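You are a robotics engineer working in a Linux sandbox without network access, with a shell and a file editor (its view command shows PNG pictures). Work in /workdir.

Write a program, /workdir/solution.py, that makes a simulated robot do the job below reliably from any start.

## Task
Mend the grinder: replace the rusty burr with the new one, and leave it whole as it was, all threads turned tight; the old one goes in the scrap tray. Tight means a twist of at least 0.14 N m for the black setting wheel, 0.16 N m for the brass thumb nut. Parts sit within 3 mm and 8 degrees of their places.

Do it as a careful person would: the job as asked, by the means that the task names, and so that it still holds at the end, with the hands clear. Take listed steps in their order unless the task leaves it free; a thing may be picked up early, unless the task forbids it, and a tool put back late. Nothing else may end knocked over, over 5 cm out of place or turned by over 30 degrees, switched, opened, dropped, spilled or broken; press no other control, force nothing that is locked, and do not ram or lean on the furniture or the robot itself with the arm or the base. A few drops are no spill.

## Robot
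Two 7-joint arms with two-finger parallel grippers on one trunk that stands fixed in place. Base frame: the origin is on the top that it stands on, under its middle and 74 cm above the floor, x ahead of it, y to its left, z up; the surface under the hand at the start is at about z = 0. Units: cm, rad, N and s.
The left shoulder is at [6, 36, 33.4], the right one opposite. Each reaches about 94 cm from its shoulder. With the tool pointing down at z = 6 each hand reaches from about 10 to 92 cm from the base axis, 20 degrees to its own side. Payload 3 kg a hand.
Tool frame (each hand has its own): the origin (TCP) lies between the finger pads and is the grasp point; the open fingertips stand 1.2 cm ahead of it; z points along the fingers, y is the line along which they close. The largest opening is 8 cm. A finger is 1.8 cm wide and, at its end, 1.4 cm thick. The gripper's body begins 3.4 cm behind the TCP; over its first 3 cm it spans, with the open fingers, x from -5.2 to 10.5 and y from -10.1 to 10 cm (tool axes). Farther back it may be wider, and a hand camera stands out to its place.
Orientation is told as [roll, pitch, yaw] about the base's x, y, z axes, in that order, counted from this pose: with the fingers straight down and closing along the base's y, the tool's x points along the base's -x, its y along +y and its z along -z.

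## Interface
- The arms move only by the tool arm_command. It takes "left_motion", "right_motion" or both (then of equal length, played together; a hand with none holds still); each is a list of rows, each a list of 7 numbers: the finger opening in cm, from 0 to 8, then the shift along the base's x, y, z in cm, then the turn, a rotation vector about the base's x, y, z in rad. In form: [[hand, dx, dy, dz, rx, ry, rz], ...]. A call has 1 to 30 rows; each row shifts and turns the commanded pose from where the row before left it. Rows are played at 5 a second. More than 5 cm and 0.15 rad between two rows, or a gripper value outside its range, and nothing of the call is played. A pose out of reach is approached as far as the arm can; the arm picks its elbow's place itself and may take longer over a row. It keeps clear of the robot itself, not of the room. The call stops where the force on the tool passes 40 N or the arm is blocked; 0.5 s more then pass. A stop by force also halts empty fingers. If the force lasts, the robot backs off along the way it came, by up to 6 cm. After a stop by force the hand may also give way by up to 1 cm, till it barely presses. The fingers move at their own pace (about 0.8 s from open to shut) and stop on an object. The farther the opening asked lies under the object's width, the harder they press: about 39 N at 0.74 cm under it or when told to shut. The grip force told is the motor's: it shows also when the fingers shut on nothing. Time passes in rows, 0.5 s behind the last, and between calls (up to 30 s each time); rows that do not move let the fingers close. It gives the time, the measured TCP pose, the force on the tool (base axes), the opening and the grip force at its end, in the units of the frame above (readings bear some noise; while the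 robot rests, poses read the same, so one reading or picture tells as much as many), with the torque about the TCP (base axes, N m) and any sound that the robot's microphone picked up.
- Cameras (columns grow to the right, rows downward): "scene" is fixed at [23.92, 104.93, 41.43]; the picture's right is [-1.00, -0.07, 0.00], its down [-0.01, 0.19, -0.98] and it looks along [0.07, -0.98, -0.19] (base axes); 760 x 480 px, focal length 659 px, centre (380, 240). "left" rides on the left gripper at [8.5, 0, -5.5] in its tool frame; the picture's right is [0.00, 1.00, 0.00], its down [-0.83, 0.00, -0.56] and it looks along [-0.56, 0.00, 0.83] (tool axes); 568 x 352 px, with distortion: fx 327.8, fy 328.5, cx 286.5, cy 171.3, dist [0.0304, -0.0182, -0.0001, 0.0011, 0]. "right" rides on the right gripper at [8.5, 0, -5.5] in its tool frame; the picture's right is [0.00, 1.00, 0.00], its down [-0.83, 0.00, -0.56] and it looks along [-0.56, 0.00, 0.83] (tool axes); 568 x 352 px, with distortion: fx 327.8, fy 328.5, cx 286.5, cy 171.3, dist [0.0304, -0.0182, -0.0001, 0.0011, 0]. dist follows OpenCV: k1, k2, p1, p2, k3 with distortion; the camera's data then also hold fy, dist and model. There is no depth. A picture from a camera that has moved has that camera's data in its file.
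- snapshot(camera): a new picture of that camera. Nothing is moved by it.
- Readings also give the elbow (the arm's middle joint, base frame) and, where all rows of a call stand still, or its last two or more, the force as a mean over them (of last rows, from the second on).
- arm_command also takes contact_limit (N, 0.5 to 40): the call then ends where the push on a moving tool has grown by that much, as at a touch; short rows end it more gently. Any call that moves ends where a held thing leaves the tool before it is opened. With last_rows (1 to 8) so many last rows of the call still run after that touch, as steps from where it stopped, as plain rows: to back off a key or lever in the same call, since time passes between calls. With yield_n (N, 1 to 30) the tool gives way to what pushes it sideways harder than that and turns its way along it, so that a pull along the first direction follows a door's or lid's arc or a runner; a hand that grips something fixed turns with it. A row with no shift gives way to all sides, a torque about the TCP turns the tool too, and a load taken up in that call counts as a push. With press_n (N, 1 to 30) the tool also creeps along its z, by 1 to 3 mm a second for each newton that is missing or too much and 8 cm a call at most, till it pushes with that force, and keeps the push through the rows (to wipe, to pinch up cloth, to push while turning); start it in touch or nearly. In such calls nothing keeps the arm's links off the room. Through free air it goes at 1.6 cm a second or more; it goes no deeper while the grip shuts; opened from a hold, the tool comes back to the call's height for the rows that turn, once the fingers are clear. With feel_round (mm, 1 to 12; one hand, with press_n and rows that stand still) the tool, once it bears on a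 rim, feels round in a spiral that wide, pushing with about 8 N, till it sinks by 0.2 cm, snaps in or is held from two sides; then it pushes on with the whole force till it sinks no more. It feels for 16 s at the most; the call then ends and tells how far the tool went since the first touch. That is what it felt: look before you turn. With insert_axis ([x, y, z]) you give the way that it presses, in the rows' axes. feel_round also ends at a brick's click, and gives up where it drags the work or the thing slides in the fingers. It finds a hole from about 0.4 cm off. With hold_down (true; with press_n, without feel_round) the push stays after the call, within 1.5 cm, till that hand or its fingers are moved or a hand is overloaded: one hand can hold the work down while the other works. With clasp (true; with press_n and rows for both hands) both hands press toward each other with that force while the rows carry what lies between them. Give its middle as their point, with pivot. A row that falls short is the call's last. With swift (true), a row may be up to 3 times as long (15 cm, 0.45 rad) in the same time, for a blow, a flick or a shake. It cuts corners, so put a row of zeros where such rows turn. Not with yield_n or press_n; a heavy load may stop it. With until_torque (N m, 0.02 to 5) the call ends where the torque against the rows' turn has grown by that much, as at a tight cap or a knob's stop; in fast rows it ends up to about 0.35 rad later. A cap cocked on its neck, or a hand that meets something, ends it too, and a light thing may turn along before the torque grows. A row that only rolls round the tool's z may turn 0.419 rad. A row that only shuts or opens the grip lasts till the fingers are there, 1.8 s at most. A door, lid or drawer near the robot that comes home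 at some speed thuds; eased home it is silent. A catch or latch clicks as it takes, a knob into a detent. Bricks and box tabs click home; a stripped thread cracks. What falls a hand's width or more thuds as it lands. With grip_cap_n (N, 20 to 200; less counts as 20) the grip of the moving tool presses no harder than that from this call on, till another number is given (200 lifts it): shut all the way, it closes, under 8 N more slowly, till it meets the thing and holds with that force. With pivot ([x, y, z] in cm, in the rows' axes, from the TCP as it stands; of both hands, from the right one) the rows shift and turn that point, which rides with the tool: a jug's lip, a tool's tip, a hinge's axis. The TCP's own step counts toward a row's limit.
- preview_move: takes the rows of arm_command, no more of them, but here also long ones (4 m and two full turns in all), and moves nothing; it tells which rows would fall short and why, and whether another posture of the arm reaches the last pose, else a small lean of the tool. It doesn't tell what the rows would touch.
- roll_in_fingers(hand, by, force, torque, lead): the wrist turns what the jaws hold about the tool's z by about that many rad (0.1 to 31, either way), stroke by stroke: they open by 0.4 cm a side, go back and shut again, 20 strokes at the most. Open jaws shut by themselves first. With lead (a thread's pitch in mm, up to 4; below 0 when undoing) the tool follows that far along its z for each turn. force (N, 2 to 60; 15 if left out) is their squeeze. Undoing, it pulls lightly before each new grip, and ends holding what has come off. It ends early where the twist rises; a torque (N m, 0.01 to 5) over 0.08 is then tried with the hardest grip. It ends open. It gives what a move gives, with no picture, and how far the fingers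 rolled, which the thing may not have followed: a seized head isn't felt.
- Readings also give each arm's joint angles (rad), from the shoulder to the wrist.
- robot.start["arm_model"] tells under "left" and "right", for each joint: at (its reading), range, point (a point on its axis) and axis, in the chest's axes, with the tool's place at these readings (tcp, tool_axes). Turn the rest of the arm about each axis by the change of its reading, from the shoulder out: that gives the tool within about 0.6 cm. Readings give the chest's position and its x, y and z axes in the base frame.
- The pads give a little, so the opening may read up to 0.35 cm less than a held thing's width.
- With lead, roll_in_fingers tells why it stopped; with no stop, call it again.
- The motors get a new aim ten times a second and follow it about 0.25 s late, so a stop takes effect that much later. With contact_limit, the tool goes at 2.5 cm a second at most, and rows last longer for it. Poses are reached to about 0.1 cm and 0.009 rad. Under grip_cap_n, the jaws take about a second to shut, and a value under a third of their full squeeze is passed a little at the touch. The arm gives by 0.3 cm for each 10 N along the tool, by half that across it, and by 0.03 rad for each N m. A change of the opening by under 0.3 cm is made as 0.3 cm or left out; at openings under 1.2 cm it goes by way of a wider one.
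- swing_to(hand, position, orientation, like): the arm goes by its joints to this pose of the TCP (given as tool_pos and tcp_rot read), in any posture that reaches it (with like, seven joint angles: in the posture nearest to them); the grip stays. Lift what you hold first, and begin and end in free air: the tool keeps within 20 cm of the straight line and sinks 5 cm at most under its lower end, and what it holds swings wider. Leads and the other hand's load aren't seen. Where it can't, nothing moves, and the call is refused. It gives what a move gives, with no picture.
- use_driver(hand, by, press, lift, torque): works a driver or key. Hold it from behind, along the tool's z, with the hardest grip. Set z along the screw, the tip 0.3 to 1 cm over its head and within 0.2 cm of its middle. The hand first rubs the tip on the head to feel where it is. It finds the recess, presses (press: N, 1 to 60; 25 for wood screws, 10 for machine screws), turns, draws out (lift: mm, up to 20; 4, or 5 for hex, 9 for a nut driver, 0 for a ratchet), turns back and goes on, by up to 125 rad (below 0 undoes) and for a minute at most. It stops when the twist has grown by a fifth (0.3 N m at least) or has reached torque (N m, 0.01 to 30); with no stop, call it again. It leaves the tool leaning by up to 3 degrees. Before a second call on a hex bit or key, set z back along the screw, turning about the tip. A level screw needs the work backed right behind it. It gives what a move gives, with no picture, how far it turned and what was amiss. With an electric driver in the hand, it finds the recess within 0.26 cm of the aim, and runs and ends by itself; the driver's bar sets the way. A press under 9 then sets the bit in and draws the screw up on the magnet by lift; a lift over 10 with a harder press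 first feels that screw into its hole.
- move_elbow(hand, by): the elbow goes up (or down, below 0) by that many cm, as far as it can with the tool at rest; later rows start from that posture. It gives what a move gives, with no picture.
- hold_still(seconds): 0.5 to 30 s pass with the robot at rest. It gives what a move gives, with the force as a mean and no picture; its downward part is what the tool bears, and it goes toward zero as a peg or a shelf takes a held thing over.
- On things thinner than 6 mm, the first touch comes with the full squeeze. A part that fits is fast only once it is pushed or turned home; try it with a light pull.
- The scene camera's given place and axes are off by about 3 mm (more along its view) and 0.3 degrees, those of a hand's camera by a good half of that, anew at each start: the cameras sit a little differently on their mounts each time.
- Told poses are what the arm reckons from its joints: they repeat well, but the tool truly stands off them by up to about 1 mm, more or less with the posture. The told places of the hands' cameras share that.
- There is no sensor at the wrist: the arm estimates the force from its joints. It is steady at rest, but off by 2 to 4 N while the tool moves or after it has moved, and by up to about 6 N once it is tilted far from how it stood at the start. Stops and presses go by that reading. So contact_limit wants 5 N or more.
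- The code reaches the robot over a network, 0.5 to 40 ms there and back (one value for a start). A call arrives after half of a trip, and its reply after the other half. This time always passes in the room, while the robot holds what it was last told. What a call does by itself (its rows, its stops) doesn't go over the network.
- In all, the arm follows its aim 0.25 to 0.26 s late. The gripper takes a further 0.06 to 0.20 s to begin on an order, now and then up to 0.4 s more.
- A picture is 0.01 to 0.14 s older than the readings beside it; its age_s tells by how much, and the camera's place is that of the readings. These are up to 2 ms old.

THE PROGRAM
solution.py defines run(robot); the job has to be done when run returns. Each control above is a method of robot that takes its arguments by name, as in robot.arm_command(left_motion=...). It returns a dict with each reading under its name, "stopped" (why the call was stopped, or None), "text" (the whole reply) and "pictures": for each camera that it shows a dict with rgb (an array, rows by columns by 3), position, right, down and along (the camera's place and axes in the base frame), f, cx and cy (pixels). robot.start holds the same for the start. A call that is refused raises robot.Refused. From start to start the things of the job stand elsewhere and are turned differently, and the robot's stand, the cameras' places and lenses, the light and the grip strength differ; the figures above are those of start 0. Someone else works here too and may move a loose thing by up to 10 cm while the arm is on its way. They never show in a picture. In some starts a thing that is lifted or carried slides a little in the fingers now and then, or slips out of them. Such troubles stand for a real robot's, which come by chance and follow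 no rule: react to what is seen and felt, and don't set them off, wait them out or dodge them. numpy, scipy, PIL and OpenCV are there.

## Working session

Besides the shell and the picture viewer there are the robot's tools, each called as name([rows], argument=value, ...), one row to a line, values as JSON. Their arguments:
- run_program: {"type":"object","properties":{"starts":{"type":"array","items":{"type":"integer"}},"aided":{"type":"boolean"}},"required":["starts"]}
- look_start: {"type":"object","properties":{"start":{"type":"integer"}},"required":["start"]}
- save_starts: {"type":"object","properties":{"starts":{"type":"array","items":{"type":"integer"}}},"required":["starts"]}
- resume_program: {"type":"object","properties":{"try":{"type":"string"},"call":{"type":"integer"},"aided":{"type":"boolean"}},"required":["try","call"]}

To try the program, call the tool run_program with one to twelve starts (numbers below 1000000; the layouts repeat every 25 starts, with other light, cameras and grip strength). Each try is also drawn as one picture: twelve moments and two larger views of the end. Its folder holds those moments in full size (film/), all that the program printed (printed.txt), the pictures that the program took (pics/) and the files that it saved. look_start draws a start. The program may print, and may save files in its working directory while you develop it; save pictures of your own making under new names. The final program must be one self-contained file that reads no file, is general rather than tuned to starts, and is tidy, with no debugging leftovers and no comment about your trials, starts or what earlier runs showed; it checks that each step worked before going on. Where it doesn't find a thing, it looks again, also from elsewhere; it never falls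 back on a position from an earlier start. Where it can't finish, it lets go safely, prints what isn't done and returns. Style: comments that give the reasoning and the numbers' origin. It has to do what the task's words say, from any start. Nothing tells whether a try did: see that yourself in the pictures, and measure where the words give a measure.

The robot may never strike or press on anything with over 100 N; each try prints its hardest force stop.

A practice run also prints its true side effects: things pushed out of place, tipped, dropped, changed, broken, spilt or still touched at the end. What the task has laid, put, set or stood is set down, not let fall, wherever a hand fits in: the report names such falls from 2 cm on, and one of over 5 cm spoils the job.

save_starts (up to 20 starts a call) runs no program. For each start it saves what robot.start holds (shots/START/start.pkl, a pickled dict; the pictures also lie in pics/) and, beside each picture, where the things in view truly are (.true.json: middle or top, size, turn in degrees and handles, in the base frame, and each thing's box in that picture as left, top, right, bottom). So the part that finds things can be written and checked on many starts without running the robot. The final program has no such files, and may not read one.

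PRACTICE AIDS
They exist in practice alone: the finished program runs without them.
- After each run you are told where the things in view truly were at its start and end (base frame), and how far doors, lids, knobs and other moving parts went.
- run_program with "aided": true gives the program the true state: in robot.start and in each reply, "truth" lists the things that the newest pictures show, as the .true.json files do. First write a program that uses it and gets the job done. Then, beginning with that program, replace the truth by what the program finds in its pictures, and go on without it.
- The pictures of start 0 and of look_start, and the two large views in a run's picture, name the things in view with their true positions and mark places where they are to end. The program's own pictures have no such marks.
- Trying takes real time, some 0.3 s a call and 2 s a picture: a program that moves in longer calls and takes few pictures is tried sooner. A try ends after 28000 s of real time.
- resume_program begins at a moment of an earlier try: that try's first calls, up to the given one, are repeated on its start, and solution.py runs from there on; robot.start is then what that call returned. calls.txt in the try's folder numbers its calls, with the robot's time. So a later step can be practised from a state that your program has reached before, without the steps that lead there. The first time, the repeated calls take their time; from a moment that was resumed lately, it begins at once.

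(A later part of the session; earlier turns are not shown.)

run_program(starts=[136,137,138,139,140,141,142,143,144,145,146,147])

```text
start 136: the program ran to its end; ended at 660 s after 499 calls; force stops 0; side effects: none; picture: runs/045_start136/film.png
truly, at the start (base frame, cm): grinder body middle [23.0, -11.8, 8.3], turned -81.0 degrees; new burr middle [15.7, 9.1, 1.9], turned -58.0 degrees; brass hopper middle [23.0, -11.8, 10.0], turned -81.0 degrees; crank middle [23.5, -15.4, 16.3], turned -81.0 degrees; black setting wheel middle [23.0, -11.8, 13.7], turned -81.0 degrees; brass thumb nut middle [23.0, -11.8, 16.4], turned -81.0 degrees; scrap top [52.9, -28.1, 0.4], turned -42.0 degrees; coffee maker brew button middle [59.0, 27.2, 37.2], slid to -0.0 (shut 0.0, open 0.3); spice grinder leaflet middle [53.7, 3.9, 13.3], turned -46.0 degrees; scrap tray middle [52.9, -28.1, 1.1], turned -42.0 degrees; coffee maker water tank middle [66.3, 24.2, 27.7], turned -135.0 degrees; coffee maker lid middle [54.3, 36.2, 39.9], turned to -0.0 degrees (shut 0.0, open 85.0); capsule coffee maker middle [59.4, 31.1, 28.5], turned -135.0 degrees
truly, at the end (base frame, cm): grinder body middle [23.0, -11.8, 8.3], turned -81.0 degrees; new burr middle [23.0, -11.8, 9.0], turned -58.0 degrees; brass hopper middle [23.1, -11.9, 10.0], turned -81.0 degrees; crank middle [23.5, -15.4, 16.3], turned -82.0 degrees; black setting wheel middle [23.0, -11.8, 13.7], turned 173.0 degrees; brass thumb nut middle [23.0, -11.8, 16.4], turned -95.0 degrees; rusty burr middle [53.7, -28.4, 1.7], turned 94.0 degrees; scrap top [52.9, -28.1, 0.4], turned -42.0 degrees; spares board middle [15.2, 10.7, 0.5], turned -34.0 degrees; spice grinder leaflet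 middle [53.7, 3.9, 13.3], turned -46.0 degrees; scrap tray middle [52.9, -28.1, 1.1], turned -42.0 degrees
truly, parts that move: coffee maker brew button slides from 0 (shut) to 3 (open) mm: -0 at the start, -0 to -0 on the way, -0 at the end; coffee maker lid turns from 0 (shut) to 85 (open) degrees: -0 at the start, -0 to -0 on the way, -0 at the end
The setting wheel is tight, at 0.35 N m.
Trying again: the thumb nut is not where it was.
The thumb nut is tight, at 0.36 N m.
The grinder is mended.

start 137: the program ran to its end; ended at 699 s after 516 calls; force stops 0; side effects: none; picture: runs/045_start137/film.png
truly, at the start (base frame, cm): grinder body middle [16.9, 13.0, 8.3], turned -92.0 degrees; new burr middle [27.8, 31.8, 1.9], turned -73.0 degrees; brass hopper middle [16.9, 13.0, 10.0], turned -92.0 degrees; crank middle [16.8, 9.3, 16.3], turned -92.0 degrees; black setting wheel middle [16.9, 13.0, 13.7], turned -92.0 degrees; brass thumb nut middle [16.9, 13.0, 16.4], turned -92.0 degrees; rusty burr middle [16.9, 13.0, 9.0], turned -92.0 degrees; scrap top [33.4, -20.2, 0.4], turned -98.0 degrees; coffee maker water tank middle [79.0, 5.2, 27.7], turned 180.0 degrees; spice grinder leaflet middle [57.1, 8.5, 13.3], turned -90.0 degrees; spares board middle [28.9, 31.0, 0.5], turned -83.0 degrees; capsule coffee maker middle [79.0, 15.0, 28.5], turned 180.0 degrees; coffee maker lid middle [79.0, 22.1, 39.9], turned to -0.0 degrees (shut 0.0, open 85.0); mild coffee capsule middle [75.6, 40.4, 18.8], turned 179.0 degrees; mild coffee capsule middle [75.7, 44.2, 18.8], turned 179.0 degrees; capsule coffee maker cord middle [84.3, -6.0, 18.9]
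truly, at the end (base frame, cm): grinder body middle [16.9, 13.0, 8.3], turned -92.0 degrees; new burr middle [16.8, 13.0, 9.0], turned -57.0 degrees; brass hopper middle [16.9, 13.0, 10.0], turned -91.0 degrees; crank middle [16.7, 9.3, 16.1], turned -92.0 degrees; black setting wheel middle [16.9, 13.0, 13.7], turned -18.0 degrees; brass thumb nut middle [17.8, 21.0, 0.9], turned 44.0 degrees; rusty burr middle [33.1, -20.1, 1.7], turned -82.0 degrees; scrap top [33.4, -20.2, 0.4], turned -98.0 degrees; spares board middle [28.9, 31.0, 0.5], turned -83.0 degrees; spice grinder leaflet middle [57.1, 8.5, 13.3], turned -90.0 degrees; scrap tray middle [33.4, -20.2, 1.1], turned -98.0 degrees
truly, parts that move: coffee maker lid turns from 0 (shut) to 85 (open) degrees: -0 at the start, -0 to -0 on the way, -0 at the end
Trying again: the thumb nut slipped out of the fingers.
Trying again: the setting wheel is not where it was.
The setting wheel is tight, at 0.31 N m.
Trying again: the crank slipped out of the fingers.
Trying again: the crank slipped out of the fingers.
Trying again: the crank needs a fresh look.
Stopped: no hand can get at the thumb nut.  Not done: put on the thumb nut tight; check the work.

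start 138: the program ran to its end; ended at 856 s after 618 calls; force stops 0; side effects: none; picture: runs/045_start138/film.png
truly, at the start (base frame, cm): grinder body middle [13.2, 16.3, 8.3], turned -138.0 degrees; new burr middle [36.5, 33.0, 1.9], turned 69.0 degrees; brass hopper middle [13.2, 16.3, 10.0], turned -138.0 degrees; crank middle [10.5, 13.9, 16.3], turned -138.0 degrees; black setting wheel middle [13.2, 16.3, 13.7], turned -138.0 degrees; brass thumb nut middle [13.2, 16.3, 16.4], turned -138.0 degrees; rusty burr middle [13.2, 16.3, 9.0], turned -138.0 degrees; scrap top [33.5, -21.4, 0.4], turned -87.0 degrees; coffee maker brew button middle [76.0, 12.5, 37.2], slid to -0.0 (shut 0.0, open 0.3); coffee maker water tank middle [79.0, 5.2, 27.7], turned 180.0 degrees; spice grinder leaflet middle [56.4, 5.7, 13.3], turned -90.0 degrees; capsule coffee maker middle [79.0, 15.0, 28.5], turned 180.0 degrees; mild coffee capsule middle [75.6, 40.4, 18.8], turned 179.0 degrees; mild coffee capsule middle [75.7, 44.2, 18.8], turned 179.0 degrees; coffee maker lid middle [79.0, 22.1, 39.9], turned to -0.0 degrees (shut 0.0, open 85.0); spares board middle [33.9, 32.7, 0.5], turned -104.0 degrees
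truly, at the end (base frame, cm): grinder body middle [13.2, 16.3, 8.3], turned -138.0 degrees; new burr middle [13.2, 16.4, 9.0], turned 102.0 degrees; brass hopper middle [13.2, 16.3, 10.0], turned -138.0 degrees; crank middle [10.5, 13.9, 16.3], turned -139.0 degrees; black setting wheel middle [13.2, 16.3, 13.7], turned 91.0 degrees; brass thumb nut middle [13.2, 16.3, 16.4], turned -93.0 degrees; rusty burr middle [33.2, -21.3, 1.7], turned 151.0 degrees; scrap top [33.5, -21.4, 0.4], turned -87.0 degrees; spares board middle [33.9, 32.7, 0.5], turned -104.0 degrees
truly, parts that move: coffee maker brew button slides from 0 (shut) to 3 (open) mm: -0 at the start, -0 to -0 on the way, -0 at the end; coffee maker lid turns from 0 (shut) to 85 (open) degrees: -0 at the start, -0 to -0 on the way, -0 at the end
Trying again: the rusty burr slipped out of the fingers.
The setting wheel is tight, at 0.30 N m.
Trying again: the crank is not where it was.
Trying again: the fingers met something on their way to the crank.
Trying again: the fingers met something on their way to the crank.
Trying again: the crank needs a fresh look.
The thumb nut is tight, at 0.28 N m.
The grinder is mended.

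start 139: the program ran to its end; ended at 645 s after 496 calls; force stops 0; side effects: none; picture: runs/045_start139/film.png
truly, at the start (base frame, cm): grinder body middle [18.8, -15.8, 8.3], turned -1.0 degrees; brass hopper middle [18.8, -15.8, 10.0], turned -1.0 degrees; crank middle [22.4, -15.9, 16.3], turned -1.0 degrees; black setting wheel middle [18.8, -15.8, 13.7], turned -1.0 degrees; brass thumb nut middle [18.8, -15.8, 16.4], turned -1.0 degrees; scrap top [52.3, -34.4, 0.4], turned -49.0 degrees; coffee maker brew button middle [59.0, 20.2, 37.2], slid to -0.0 (shut 0.0, open 0.3); coffee maker water tank middle [66.3, 17.1, 27.7], turned -135.0 degrees; capsule coffee maker socket switch middle [81.7, 10.8, 30.9], turned to 9.0 degrees (shut -9.0, open 9.0); coffee maker lid middle [54.3, 29.1, 39.9], turned to -0.0 degrees (shut 0.0, open 85.0); capsule coffee maker middle [59.4, 24.0, 28.5], turned -135.0 degrees; capsule coffee maker plug middle [83.0, 13.1, 27.5], turned -135.0 degrees; capsule coffee maker cord middle [78.0, 12.9, 18.9]; spice grinder leaflet middle [51.5, -2.9, 13.3], turned -54.0 degrees; frother jug middle [74.2, 33.2, 26.0], turned 45.0 degrees
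truly, at the end (base frame, cm): grinder body middle [18.8, -15.8, 8.3], turned -1.0 degrees; new burr middle [18.7, -15.9, 9.0], turned 1.0 degrees; brass hopper middle [18.7, -15.9, 10.0], turned -1.0 degrees; crank middle [22.4, -16.0, 16.3], turned -2.0 degrees; black setting wheel middle [18.8, -15.8, 13.7], turned -112.0 degrees; brass thumb nut middle [18.8, -15.8, 16.4], turned 83.0 degrees; rusty burr middle [51.9, -34.4, 1.7], turned 159.0 degrees; scrap top [52.3, -34.4, 0.4], turned -49.0 degrees; spares board middle [15.2, 2.4, 0.5], turned -41.0 degrees; spice grinder leaflet middle [51.5, -2.9, 13.3], turned -54.0 degrees
truly, parts that move: coffee maker brew button slides from 0 (shut) to 3 (open) mm: -0 at the start, -0 to -0 on the way, -0 at the end; capsule coffee maker socket switch turns from -9 (shut) to 9 (open) degrees: 9 at the start, 9 to 9 on the way, 9 at the end; coffee maker lid turns from 0 (shut) to 85 (open) degrees: -0 at the start, -0 to -0 on the way, -0 at the end
The setting wheel is tight, at 0.44 N m.
The thumb nut is tight, at 0.30 N m.
The grinder is mended.

start 140: the program ran to its end; ended at 741 s after 544 calls; force stops 0; side effects: none; picture: runs/045_start140/film.png
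truly, at the start (base frame, cm): grinder body middle [23.3, -18.3, 8.3], turned -50.0 degrees; brass hopper middle [23.3, -18.3, 10.0], turned -50.0 degrees; crank middle [25.7, -21.1, 16.3], turned -50.0 degrees; black setting wheel middle [23.3, -18.3, 13.7], turned -50.0 degrees; brass thumb nut middle [23.3, -18.3, 16.4], turned -50.0 degrees; scrap top [53.5, -34.2, 0.4], turned -47.0 degrees; coffee maker brew button middle [59.0, 20.1, 37.2], slid to -0.0 (shut 0.0, open 0.3); spice grinder leaflet middle [48.3, 1.7, 13.3], turned -41.0 degrees; coffee maker water tank middle [66.3, 17.1, 27.7], turned -135.0 degrees; coffee maker power button middle [63.3, 24.4, 37.2], slid to -0.0 (shut 0.0, open 0.3); capsule coffee maker middle [59.4, 24.0, 28.5], turned -135.0 degrees; coffee maker lid middle [54.3, 29.1, 39.9], turned to -0.0 degrees (shut 0.0, open 85.0); capsule coffee maker cord middle [78.0, 12.9, 18.9]; scrap tray middle [53.5, -34.2, 1.1], turned -47.0 degrees
truly, at the end (base frame, cm): grinder body middle [23.3, -18.3, 8.3], turned -50.0 degrees; new burr middle [23.2, -18.4, 9.0], turned -149.0 degrees; brass hopper middle [23.3, -18.3, 10.0], turned -50.0 degrees; crank middle [25.6, -21.1, 16.3], turned -51.0 degrees; black setting wheel middle [23.3, -18.3, 13.7], turned -156.0 degrees; brass thumb nut middle [23.3, -18.3, 16.4], turned -27.0 degrees; rusty burr middle [52.7, -33.9, 1.7], turned -49.0 degrees; scrap top [53.5, -34.2, 0.4], turned -47.0 degrees; spares board middle [15.1, 3.2, 0.5], turned -33.0 degrees; spice grinder leaflet middle [48.3, 1.7, 13.3], turned -41.0 degrees
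truly, parts that move: coffee maker brew button slides from 0 (shut) to 3 (open) mm: -0 at the start, -0 to -0 on the way, -0 at the end; coffee maker power button slides from 0 (shut) to 3 (open) mm: -0 at the start, -0 to -0 on the way, -0 at the end; coffee maker lid turns from 0 (shut) to 85 (open) degrees: -0 at the start, -0 to -0 on the way, -0 at the end
The setting wheel is tight, at 0.33 N m.
The thumb nut is tight, at 0.28 N m.
The grinder is mended.

start 141: the program ran to its end; ended at 996 s after 802 calls; force stops 0; side effects: none; picture: runs/045_start141/film.png
truly, at the start (base frame, cm): grinder body middle [25.3, -4.8, 8.3], turned -85.0 degrees; new burr middle [16.0, 9.4, 1.9], turned -63.0 degrees; brass hopper middle [25.3, -4.8, 10.0], turned -85.0 degrees; crank middle [25.7, -8.4, 16.3], turned -85.0 degrees; black setting wheel middle [25.3, -4.8, 13.7], turned -85.0 degrees; brass thumb nut middle [25.3, -4.8, 16.4], turned -85.0 degrees; scrap top [52.2, -26.0, 0.4], turned -35.0 degrees; coffee maker brew button middle [59.0, 27.2, 37.2], slid to -0.0 (shut 0.0, open 0.3); coffee maker water tank middle [66.3, 24.2, 27.7], turned -135.0 degrees; coffee maker lid middle [54.4, 36.2, 39.9], turned to -0.0 degrees (shut 0.0, open 85.0); capsule coffee maker middle [59.4, 31.1, 28.5], turned -135.0 degrees; spice grinder leaflet middle [51.3, 4.4, 13.3], turned -38.0 degrees; capsule coffee maker cord middle [78.0, 20.0, 18.9]; capsule coffee maker plug middle [83.0, 20.2, 27.5], turned -135.0 degrees
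truly, at the end (base frame, cm): grinder body middle [25.3, -4.7, 8.3], turned -84.0 degrees; new burr middle [25.3, -4.7, 9.0], turned -49.0 degrees; brass hopper middle [25.3, -4.7, 10.0], turned -84.0 degrees; crank middle [25.3, -8.3, 16.3], turned -91.0 degrees; black setting wheel middle [25.3, -4.7, 13.7], turned -11.0 degrees; brass thumb nut middle [25.3, -4.7, 16.4], turned 147.0 degrees; rusty burr middle [51.9, -25.4, 1.7], turned -122.0 degrees; scrap top [52.2, -26.0, 0.4], turned -35.0 degrees; spice grinder leaflet middle [51.3, 4.4, 13.3], turned -38.0 degrees; spares board middle [16.0, 9.4, 0.5], turned -63.0 degrees; coffee maker brew button middle [59.0, 27.2, 37.2], slid to -0.0 (shut 0.0, open 0.3); scrap tray middle [52.2, -26.0, 1.1], turned -35.0 degrees; capsule coffee maker middle [59.4, 31.1, 28.5], turned -135.0 degrees
truly, parts that move: coffee maker brew button slides from 0 (shut) to 3 (open) mm: -0 at the start, -0 to -0 on the way, -0 at the end; coffee maker lid turns from 0 (shut) to 85 (open) degrees: -0 at the start, -0 to -0 on the way, -0 at the end
Trying again: the thumb nut slipped out of the fingers.
The setting wheel is tight, at 0.41 N m.
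The thumb nut is tight, at 0.47 N m.
The thumb nut is tight, at 0.49 N m.
The thumb nut is tight, at 0.31 N m.
The thumb nut is tight, at 0.50 N m.
The thumb nut is tight, at 0.54 N m.
Stopped: the crank stays 7 degrees out of line.  Not done: check the work.

start 142: the program ran to its end; ended at 972 s after 790 calls; force stops 1, the hardest at 40 N; side effects: none; picture: runs/045_start142/film.png
truly, at the start (base frame, cm): grinder body middle [17.1, 14.0, 8.3], turned -59.0 degrees; new burr middle [34.5, 27.1, 1.9], turned -100.0 degrees; brass hopper middle [17.1, 14.0, 10.0], turned -59.0 degrees; crank middle [19.0, 10.9, 16.3], turned -59.0 degrees; black setting wheel middle [17.1, 14.0, 13.7], turned -59.0 degrees; brass thumb nut middle [17.1, 14.0, 16.4], turned -59.0 degrees; rusty burr middle [17.1, 14.0, 9.0], turned -59.0 degrees; scrap top [37.0, -25.7, 0.4], turned -92.0 degrees; spice grinder leaflet middle [59.9, 1.1, 13.3], turned -95.0 degrees; coffee maker water tank middle [84.0, 0.2, 27.7], turned 180.0 degrees; scrap tray middle [37.0, -25.7, 1.1], turned -92.0 degrees; spares board middle [34.5, 27.1, 0.5], turned -100.0 degrees
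truly, at the end (base frame, cm): grinder body middle [17.1, 13.9, 8.3], turned -59.0 degrees; new burr middle [17.1, 13.9, 9.0], turned -85.0 degrees; brass hopper middle [17.1, 13.9, 10.0], turned -59.0 degrees; crank middle [18.5, 10.6, 16.3], turned -66.0 degrees; black setting wheel middle [17.1, 13.9, 13.7], turned 82.0 degrees; brass thumb nut middle [17.1, 13.9, 16.4], turned -99.0 degrees; rusty burr middle [36.9, -25.8, 1.7], turned -31.0 degrees; scrap top [37.0, -25.7, 0.4], turned -92.0 degrees; spares board middle [34.5, 27.1, 0.5], turned -100.0 degrees; spice grinder leaflet middle [59.9, 1.1, 13.3], turned -95.0 degrees
The setting wheel is tight, at 0.31 N m.
The thumb nut is tight, at 0.25 N m.
The thumb nut is tight, at 0.27 N m.
The thumb nut is tight, at 0.30 N m.
The thumb nut is tight, at 0.33 N m.
The thumb nut is tight, at 0.41 N m.
Stopped: the crank stays 7 degrees out of line.  Not done: check the work.

start 143: the program ran to its end; ended at 736 s after 559 calls; force stops 0; side effects: none; picture: runs/045_start143/film.png
truly, at the start (base frame, cm): grinder body middle [24.3, -12.6, 8.3], turned -65.0 degrees; new burr middle [15.5, 4.0, 1.9], turned -68.0 degrees; brass hopper middle [24.3, -12.6, 10.0], turned -65.0 degrees; crank middle [25.9, -16.0, 16.3], turned -65.0 degrees; black setting wheel middle [24.3, -12.6, 13.7], turned -65.0 degrees; brass thumb nut middle [24.3, -12.6, 16.4], turned -65.0 degrees; scrap top [52.0, -33.2, 0.4], turned -49.0 degrees; coffee maker brew button middle [59.0, 20.2, 37.2], slid to -0.0 (shut 0.0, open 0.3); spice grinder leaflet middle [51.1, -0.7, 13.3], turned -50.0 degrees; coffee maker water tank middle [66.3, 17.1, 27.7], turned -135.0 degrees; capsule coffee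 maker middle [59.4, 24.0, 28.5], turned -135.0 degrees; coffee maker lid middle [54.3, 29.1, 39.9], turned to -0.0 degrees (shut 0.0, open 85.0); capsule coffee maker socket switch middle [81.7, 10.8, 30.9], turned to 9.0 degrees (shut -9.0, open 9.0); scrap tray middle [52.0, -33.2, 1.1], turned -49.0 degrees; capsule coffee maker cord middle [78.0, 12.9, 18.9]; capsule coffee maker plug middle [83.0, 13.1, 27.5], turned -135.0 degrees
truly, at the end (base frame, cm): grinder body middle [24.3, -12.6, 8.3], turned -65.0 degrees; new burr middle [24.3, -12.6, 9.0], turned -69.0 degrees; brass hopper middle [24.3, -12.6, 10.0], turned -66.0 degrees; crank middle [25.8, -16.0, 16.3], turned -67.0 degrees; black setting wheel middle [24.3, -12.6, 13.7], turned 115.0 degrees; brass thumb nut middle [24.3, -12.6, 16.4], turned 99.0 degrees; rusty burr middle [52.3, -32.8, 1.7], turned 56.0 degrees; scrap top [52.0, -33.2, 0.4], turned -49.0 degrees; spice grinder leaflet middle [51.1, -0.7, 13.3], turned -50.0 degrees; spares board middle [15.5, 4.0, 0.5], turned -68.0 degrees; coffee maker brew button middle [59.0, 20.2, 37.2], slid to -0.0 (shut 0.0, open 0.3); scrap tray middle [52.0, -33.2, 1.1], turned -49.0 degrees
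truly, parts that move: coffee maker brew button slides from 0 (shut) to 3 (open) mm: -0 at the start, -0 to -0 on the way, -0 at the end; coffee maker lid turns from 0 (shut) to 85 (open) degrees: -0 at the start, -0 to -0 on the way, -0 at the end; capsule coffee maker socket switch turns from -9 (shut) to 9 (open) degrees: 9 at the start, 9 to 9 on the way, 9 at the end
The setting wheel is tight, at 0.25 N m.
Trying again: the thumb nut slipped out of the fingers.
Trying again: the thumb nut needs a fresh look.
The thumb nut is tight, at 0.30 N m.
The grinder is mended.

start 144: the program ran to its end; ended at 723 s after 532 calls; force stops 0; side effects: none; picture: runs/045_start144/film.png
truly, at the start (base frame, cm): grinder body middle [20.4, 20.7, 8.3], turned -87.0 degrees; new burr middle [38.3, 40.1, 1.9], turned -75.0 degrees; brass hopper middle [20.4, 20.7, 10.0], turned -87.0 degrees; crank middle [20.6, 17.1, 16.3], turned -87.0 degrees; black setting wheel middle [20.4, 20.7, 13.7], turned -87.0 degrees; brass thumb nut middle [20.4, 20.7, 16.4], turned -87.0 degrees; scrap top [38.8, -17.0, 0.4], turned -94.0 degrees; spice grinder leaflet middle [59.9, 15.5, 13.3], turned -97.0 degrees; coffee maker brew button middle [81.0, 17.5, 37.2], slid to -0.0 (shut 0.0, open 0.3); coffee maker water tank middle [84.0, 10.2, 27.7], turned 180.0 degrees; spares board middle [38.3, 40.1, 0.5], turned -75.0 degrees; capsule coffee maker middle [84.0, 20.0, 28.5], turned 180.0 degrees; coffee maker lid middle [84.0, 27.1, 39.9], turned to -0.0 degrees (shut 0.0, open 85.0); scrap tray middle [38.8, -17.0, 1.1], turned -94.0 degrees
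truly, at the end (base frame, cm): grinder body middle [20.4, 20.7, 8.3], turned -87.0 degrees; new burr middle [20.5, 20.7, 9.0], turned 180.0 degrees; brass hopper middle [20.5, 20.7, 10.0], turned -87.0 degrees; crank middle [20.6, 17.1, 16.3], turned -87.0 degrees; black setting wheel middle [20.4, 20.7, 13.7], turned 156.0 degrees; brass thumb nut middle [20.4, 20.7, 16.4], turned -37.0 degrees; rusty burr middle [38.5, -17.4, 1.7], turned -49.0 degrees; scrap top [38.8, -17.0, 0.4], turned -94.0 degrees; spares board middle [38.3, 40.1, 0.5], turned -75.0 degrees; spice grinder leaflet middle [59.9, 15.5, 13.3], turned -97.0 degrees
truly, parts that move: coffee maker brew button slides from 0 (shut) to 3 (open) mm: -0 at the start, -0 to -0 on the way, -0 at the end; coffee maker lid turns from 0 (shut) to 85 (open) degrees: -0 at the start, -0 to -0 on the way, -0 at the end
The setting wheel is tight, at 0.29 N m.
The thumb nut is tight, at 0.32 N m.
The grinder is mended.

start 145: the program ran to its end; ended at 948 s after 763 calls; force stops 0; side effects: none; picture: runs/045_start145/film.png
truly, at the start (base frame, cm): grinder body middle [17.8, -16.2, 8.3], turned -85.0 degrees; new burr middle [9.2, 8.1, 1.9], turned 47.0 degrees; brass hopper middle [17.8, -16.2, 10.0], turned -85.0 degrees; crank middle [18.1, -19.8, 16.3], turned -85.0 degrees; black setting wheel middle [17.8, -16.2, 13.7], turned -85.0 degrees; brass thumb nut middle [17.8, -16.2, 16.4], turned -85.0 degrees; scrap top [52.3, -25.9, 0.4], turned -55.0 degrees; coffee maker brew button middle [59.0, 27.2, 37.2], slid to -0.0 (shut 0.0, open 0.3); spice grinder leaflet middle [51.8, 3.1, 13.3], turned -47.0 degrees; coffee maker water tank middle [66.3, 24.2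, 27.7], turned -135.0 degrees; coffee maker power button middle [63.3, 31.5, 37.2], slid to -0.0 (shut 0.0, open 0.3)
truly, at the end (base frame, cm): grinder body middle [17.8, -16.2, 8.3], turned -85.0 degrees; new burr middle [17.7, -16.2, 9.0], turned 47.0 degrees; brass hopper middle [17.7, -16.2, 10.0], turned -85.0 degrees; crank middle [17.6, -19.9, 16.3], turned -92.0 degrees; black setting wheel middle [17.8, -16.2, 13.7], turned 174.0 degrees; brass thumb nut middle [17.8, -16.2, 16.4], turned 147.0 degrees; rusty burr middle [52.2, -25.6, 1.7], turned 95.0 degrees; scrap top [52.3, -25.9, 0.4], turned -55.0 degrees; spares board middle [12.6, 6.9, 0.5], turned -58.0 degrees
truly, parts that move: coffee maker brew button slides from 0 (shut) to 3 (open) mm: -0 at the start, -0 to -0 on the way, -0 at the end; coffee maker power button slides from 0 (shut) to 3 (open) mm: -0 at the start, -0 to -0 on the way, -0 at the end; coffee maker lid turns from 0 (shut) to 85 (open) degrees: -0 at the start, -0 to -0 on the way, -0 at the end
The setting wheel is tight, at 0.28 N m.
The thumb nut is tight, at 0.29 N m.
The thumb nut is tight, at 0.33 N m.
The thumb nut is tight, at 0.34 N m.
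The thumb nut is tight, at 0.31 N m.
The thumb nut is tight, at 0.32 N m.
Stopped: the crank stays 7 degrees out of line.  Not done: check the work.

start 146: the program ran to its end; ended at 697 s after 520 calls; force stops 0; side effects: none; picture: runs/045_start146/film.png
truly, at the start (base frame, cm): grinder body middle [22.7, -6.9, 8.3], turned -65.0 degrees; new burr middle [15.3, 7.6, 1.9], turned 125.0 degrees; brass hopper middle [22.7, -6.9, 10.0], turned -65.0 degrees; crank middle [24.3, -10.3, 16.3], turned -65.0 degrees; black setting wheel middle [22.7, -6.9, 13.7], turned -65.0 degrees; brass thumb nut middle [22.7, -6.9, 16.4], turned -65.0 degrees; scrap top [52.9, -26.4, 0.4], turned -42.0 degrees; coffee maker water tank middle [66.3, 24.2, 27.7], turned -135.0 degrees; spice grinder leaflet middle [51.3, 5.2, 13.3], turned -42.0 degrees; capsule coffee maker middle [59.4, 31.1, 28.5], turned -135.0 degrees; coffee maker lid middle [54.4, 36.2, 39.9], turned to -0.0 degrees (shut 0.0, open 85.0); capsule coffee maker plug middle [83.0, 20.2, 27.5], turned -135.0 degrees; capsule coffee maker cord middle [78.0, 20.0, 18.9]
truly, at the end (base frame, cm): grinder body middle [22.7, -6.9, 8.3], turned -66.0 degrees; new burr middle [22.7, -6.9, 9.0], turned 125.0 degrees; brass hopper middle [22.7, -6.9, 10.0], turned -66.0 degrees; crank middle [24.2, -10.2, 16.3], turned -67.0 degrees; black setting wheel middle [22.7, -6.9, 13.7], turned 35.0 degrees; brass thumb nut middle [22.7, -6.9, 16.4], turned 20.0 degrees; rusty burr middle [52.9, -26.1, 1.7], turned -132.0 degrees; scrap top [52.9, -26.4, 0.4], turned -42.0 degrees; spares board middle [16.1, 10.4, 0.5], turned -43.0 degrees; spice grinder leaflet middle [51.3, 5.2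, 13.3], turned -42.0 degrees
truly, parts that move: coffee maker lid turns from 0 (shut) to 85 (open) degrees: -0 at the start, -0 to -0 on the way, -0 at the end
The setting wheel is tight, at 0.27 N m.
The thumb nut is tight, at 0.36 N m.
The grinder is mended.

start 147: the program ran to its end; ended at 1039 s after 855 calls; force stops 1, the hardest at 40 N; side effects: none; picture: runs/045_start147/film.png
truly, at the start (base frame, cm): grinder body middle [22.4, -13.6, 8.3], turned -44.0 degrees; new burr middle [14.7, 5.6, 1.9], turned -124.0 degrees; brass hopper middle [22.4, -13.6, 10.0], turned -44.0 degrees; crank middle [25.0, -16.2, 16.3], turned -44.0 degrees; black setting wheel middle [22.4, -13.6, 13.7], turned -44.0 degrees; brass thumb nut middle [22.4, -13.6, 16.4], turned -44.0 degrees; scrap top [53.4, -34.1, 0.4], turned -43.0 degrees; coffee maker brew button middle [59.0, 20.1, 37.2], slid to -0.0 (shut 0.0, open 0.3); coffee maker water tank middle [66.3, 17.1, 27.7], turned -135.0 degrees; spice grinder leaflet middle [50.0, -1.5, 13.3], turned -40.0 degrees; capsule coffee maker middle [59.4, 24.0, 28.5], turned -135.0 degrees; coffee maker lid middle [54.3, 29.1, 39.9], turned to -0.0 degrees (shut 0.0, open 85.0); capsule coffee maker socket switch middle [81.7, 10.7, 30.9], turned to 9.0 degrees (shut -9.0, open 9.0); capsule coffee maker cord middle [78.0, 12.9, 18.9]; capsule coffee maker plug middle [83.0, 13.1, 27.5], turned -135.0 degrees
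truly, at the end (base frame, cm): grinder body middle [22.6, -13.6, 8.3], turned -42.0 degrees; new burr middle [22.6, -13.6, 9.0], turned -93.0 degrees; brass hopper middle [22.6, -13.6, 10.0], turned -42.0 degrees; crank middle [25.2, -16.2, 16.3], turned -46.0 degrees; black setting wheel middle [22.6, -13.6, 13.7], turned -134.0 degrees; brass thumb nut middle [22.6, -13.6, 16.4], turned -17.0 degrees; rusty burr middle [52.4, -34.3, 1.7], turned -28.0 degrees; scrap top [53.4, -34.1, 0.4], turned -43.0 degrees; spice grinder leaflet middle [50.0, -1.5, 13.3], turned -40.0 degrees; spares board middle [11.3, 5.1, 0.5], turned -36.0 degrees; scrap tray middle [53.4, -34.1, 1.1], turned -43.0 degrees
truly, parts that move: coffee maker brew button slides from 0 (shut) to 3 (open) mm: -0 at the start, -0 to -0 on the way, -0 at the end; coffee maker lid turns from 0 (shut) to 85 (open) degrees: -0 at the start, -0 to -0 on the way, -0 at the end; capsule coffee maker socket switch turns from -9 (shut) to 9 (open) degrees: 9 at the start, 9 to 9 on the way, 9 at the end
The setting wheel is tight, at 0.36 N m.
The thumb nut is tight, at 0.26 N m.
The thumb nut is tight, at 0.30 N m.
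The thumb nut is tight, at 0.33 N m.
The thumb nut is tight, at 0.28 N m.
The thumb nut is tight, at 0.57 N m.
Stopped: the crank stays 4 degrees out of line.  Not done: check the work.
```

```bash
cd /workdir; ls runs | tail -20; cat runs/045_start141/printed.txt | tail -30; wc -l dev/src/*; grep -n "def " dev/src/e_job.py | head -150
```

```text
040_start133
041_start133
042_start133
043_start133
044_start76
044_start79
044_start81
044_start83
045_start136
045_start137
045_start138
045_start139
045_start140
045_start141
045_start142
045_start143
045_start144
045_start145
045_start146
045_start147
Trying again: the thumb nut slipped out of the fingers.
The setting wheel is tight, at 0.41 N m.
The thumb nut is tight, at 0.47 N m.
The thumb nut is tight, at 0.49 N m.
The thumb nut is tight, at 0.31 N m.
The thumb nut is tight, at 0.50 N m.
The thumb nut is tight, at 0.54 N m.
Stopped: the crank stays 7 degrees out of line.  Not done: check the work.
    60 dev/src/a_head.py
   216 dev/src/b_shapes.py
   313 dev/src/c_vision.py
    78 dev/src/cz_table.py
   421 dev/src/d_arm.py
   847 dev/src/e_job.py
  1935 total
16:    def __init__(self, robot):
28:    def steps(self):
38:    def other(self, arm):
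43:    def restack(self):
52:    def things(self, *but):
59:    def on_floor(self, spots):
66:    def clutter(self, *but):
70:    def room(self, arm, opening, *but, load=None):
76:    def travel(self, arm, goal):
91:    def travel_to_best(self, arm, poses, rise):
99:    def swing(self, arm, stations):
105:    def rest(self, arm):
118:    def use(self, arm):
127:    def ranked(arm, rated):
136:    def stroke(self, arm, part):
146:    def rate_grasps(self, arm, part, for_shaft):
167:    def rate_upright(arm, part, room, leans):
182:    def rate_anyhow(arm, part, room, quarters=range(4), skews=(0.0, -0.25, 0.25, -0.5, 0.5)):
206:    def seated(self, arm, part, yaw, height):
214:    def rate_shaft(self, arm, part):
220:    def shaft_poses(self, arm, part):
224:    def landing(arm, part, spot, yaw, lean):
230:    def tray_poses(self, arm, part):
240:    def table_poses(self, arm, part, heir=None):
272:    def outlook(self, arm, room, part, pose):
287:    def choose(self, part, goal, barred):
315:    def bring(self, part, goal):
341:    def is_at(self, part, goal):
348:    def recover(self, barred):
358:    def withdraw(self, arm):
364:    def stand_down(self, arm, heir=None):
369:    def reach_for(self, arm, part, grasps):
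388:    def take(self, arm, part, grasps):
406:    def by_shaft(self, part):
410:    def draw_off(self, arm):
424:    def set_down(self, arm, part, goal):
454:    def put_on_shaft(self, arm, part):
475:    def line_up(self, arm, part):
484:    def push_home(self, arm, part):
504:    def turning_range(self, arm, part):
515:    def unscrew(self, arm, part):
538:    def twist(self, arm, part, angle, squeeze, drop=0.0):
550:    def screw_down(self, arm, part):
578:    def see(self, arm, thing, view=None):
592:    def see_load(self, arm, part):
609:    def look_at(self, arm, point, distance, lean, swing=0.0):
620:    def overviews(self, arm, near):
626:    def search(self, thing):
639:    def is_on_shaft(self, part):
648:    def search_stand(self, arm, thing, near):
661:    def lumps(self, part, views, spots):
671:    def search_part(self, arm, part, near):
692:    def identify(self, part, views, spot):
709:    def survey(self):
735:    def read_survey(self, views):
749:    def find_crank_side(self, views):
755:    def calibrate(self, arm):
769:    def inspect(self, arm):
787:    def straighten_crank(self, arm, askew):
812:    def check(self):
824:    def let_go(self):
826:        def lower(arm):
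837:def run(robot):
```

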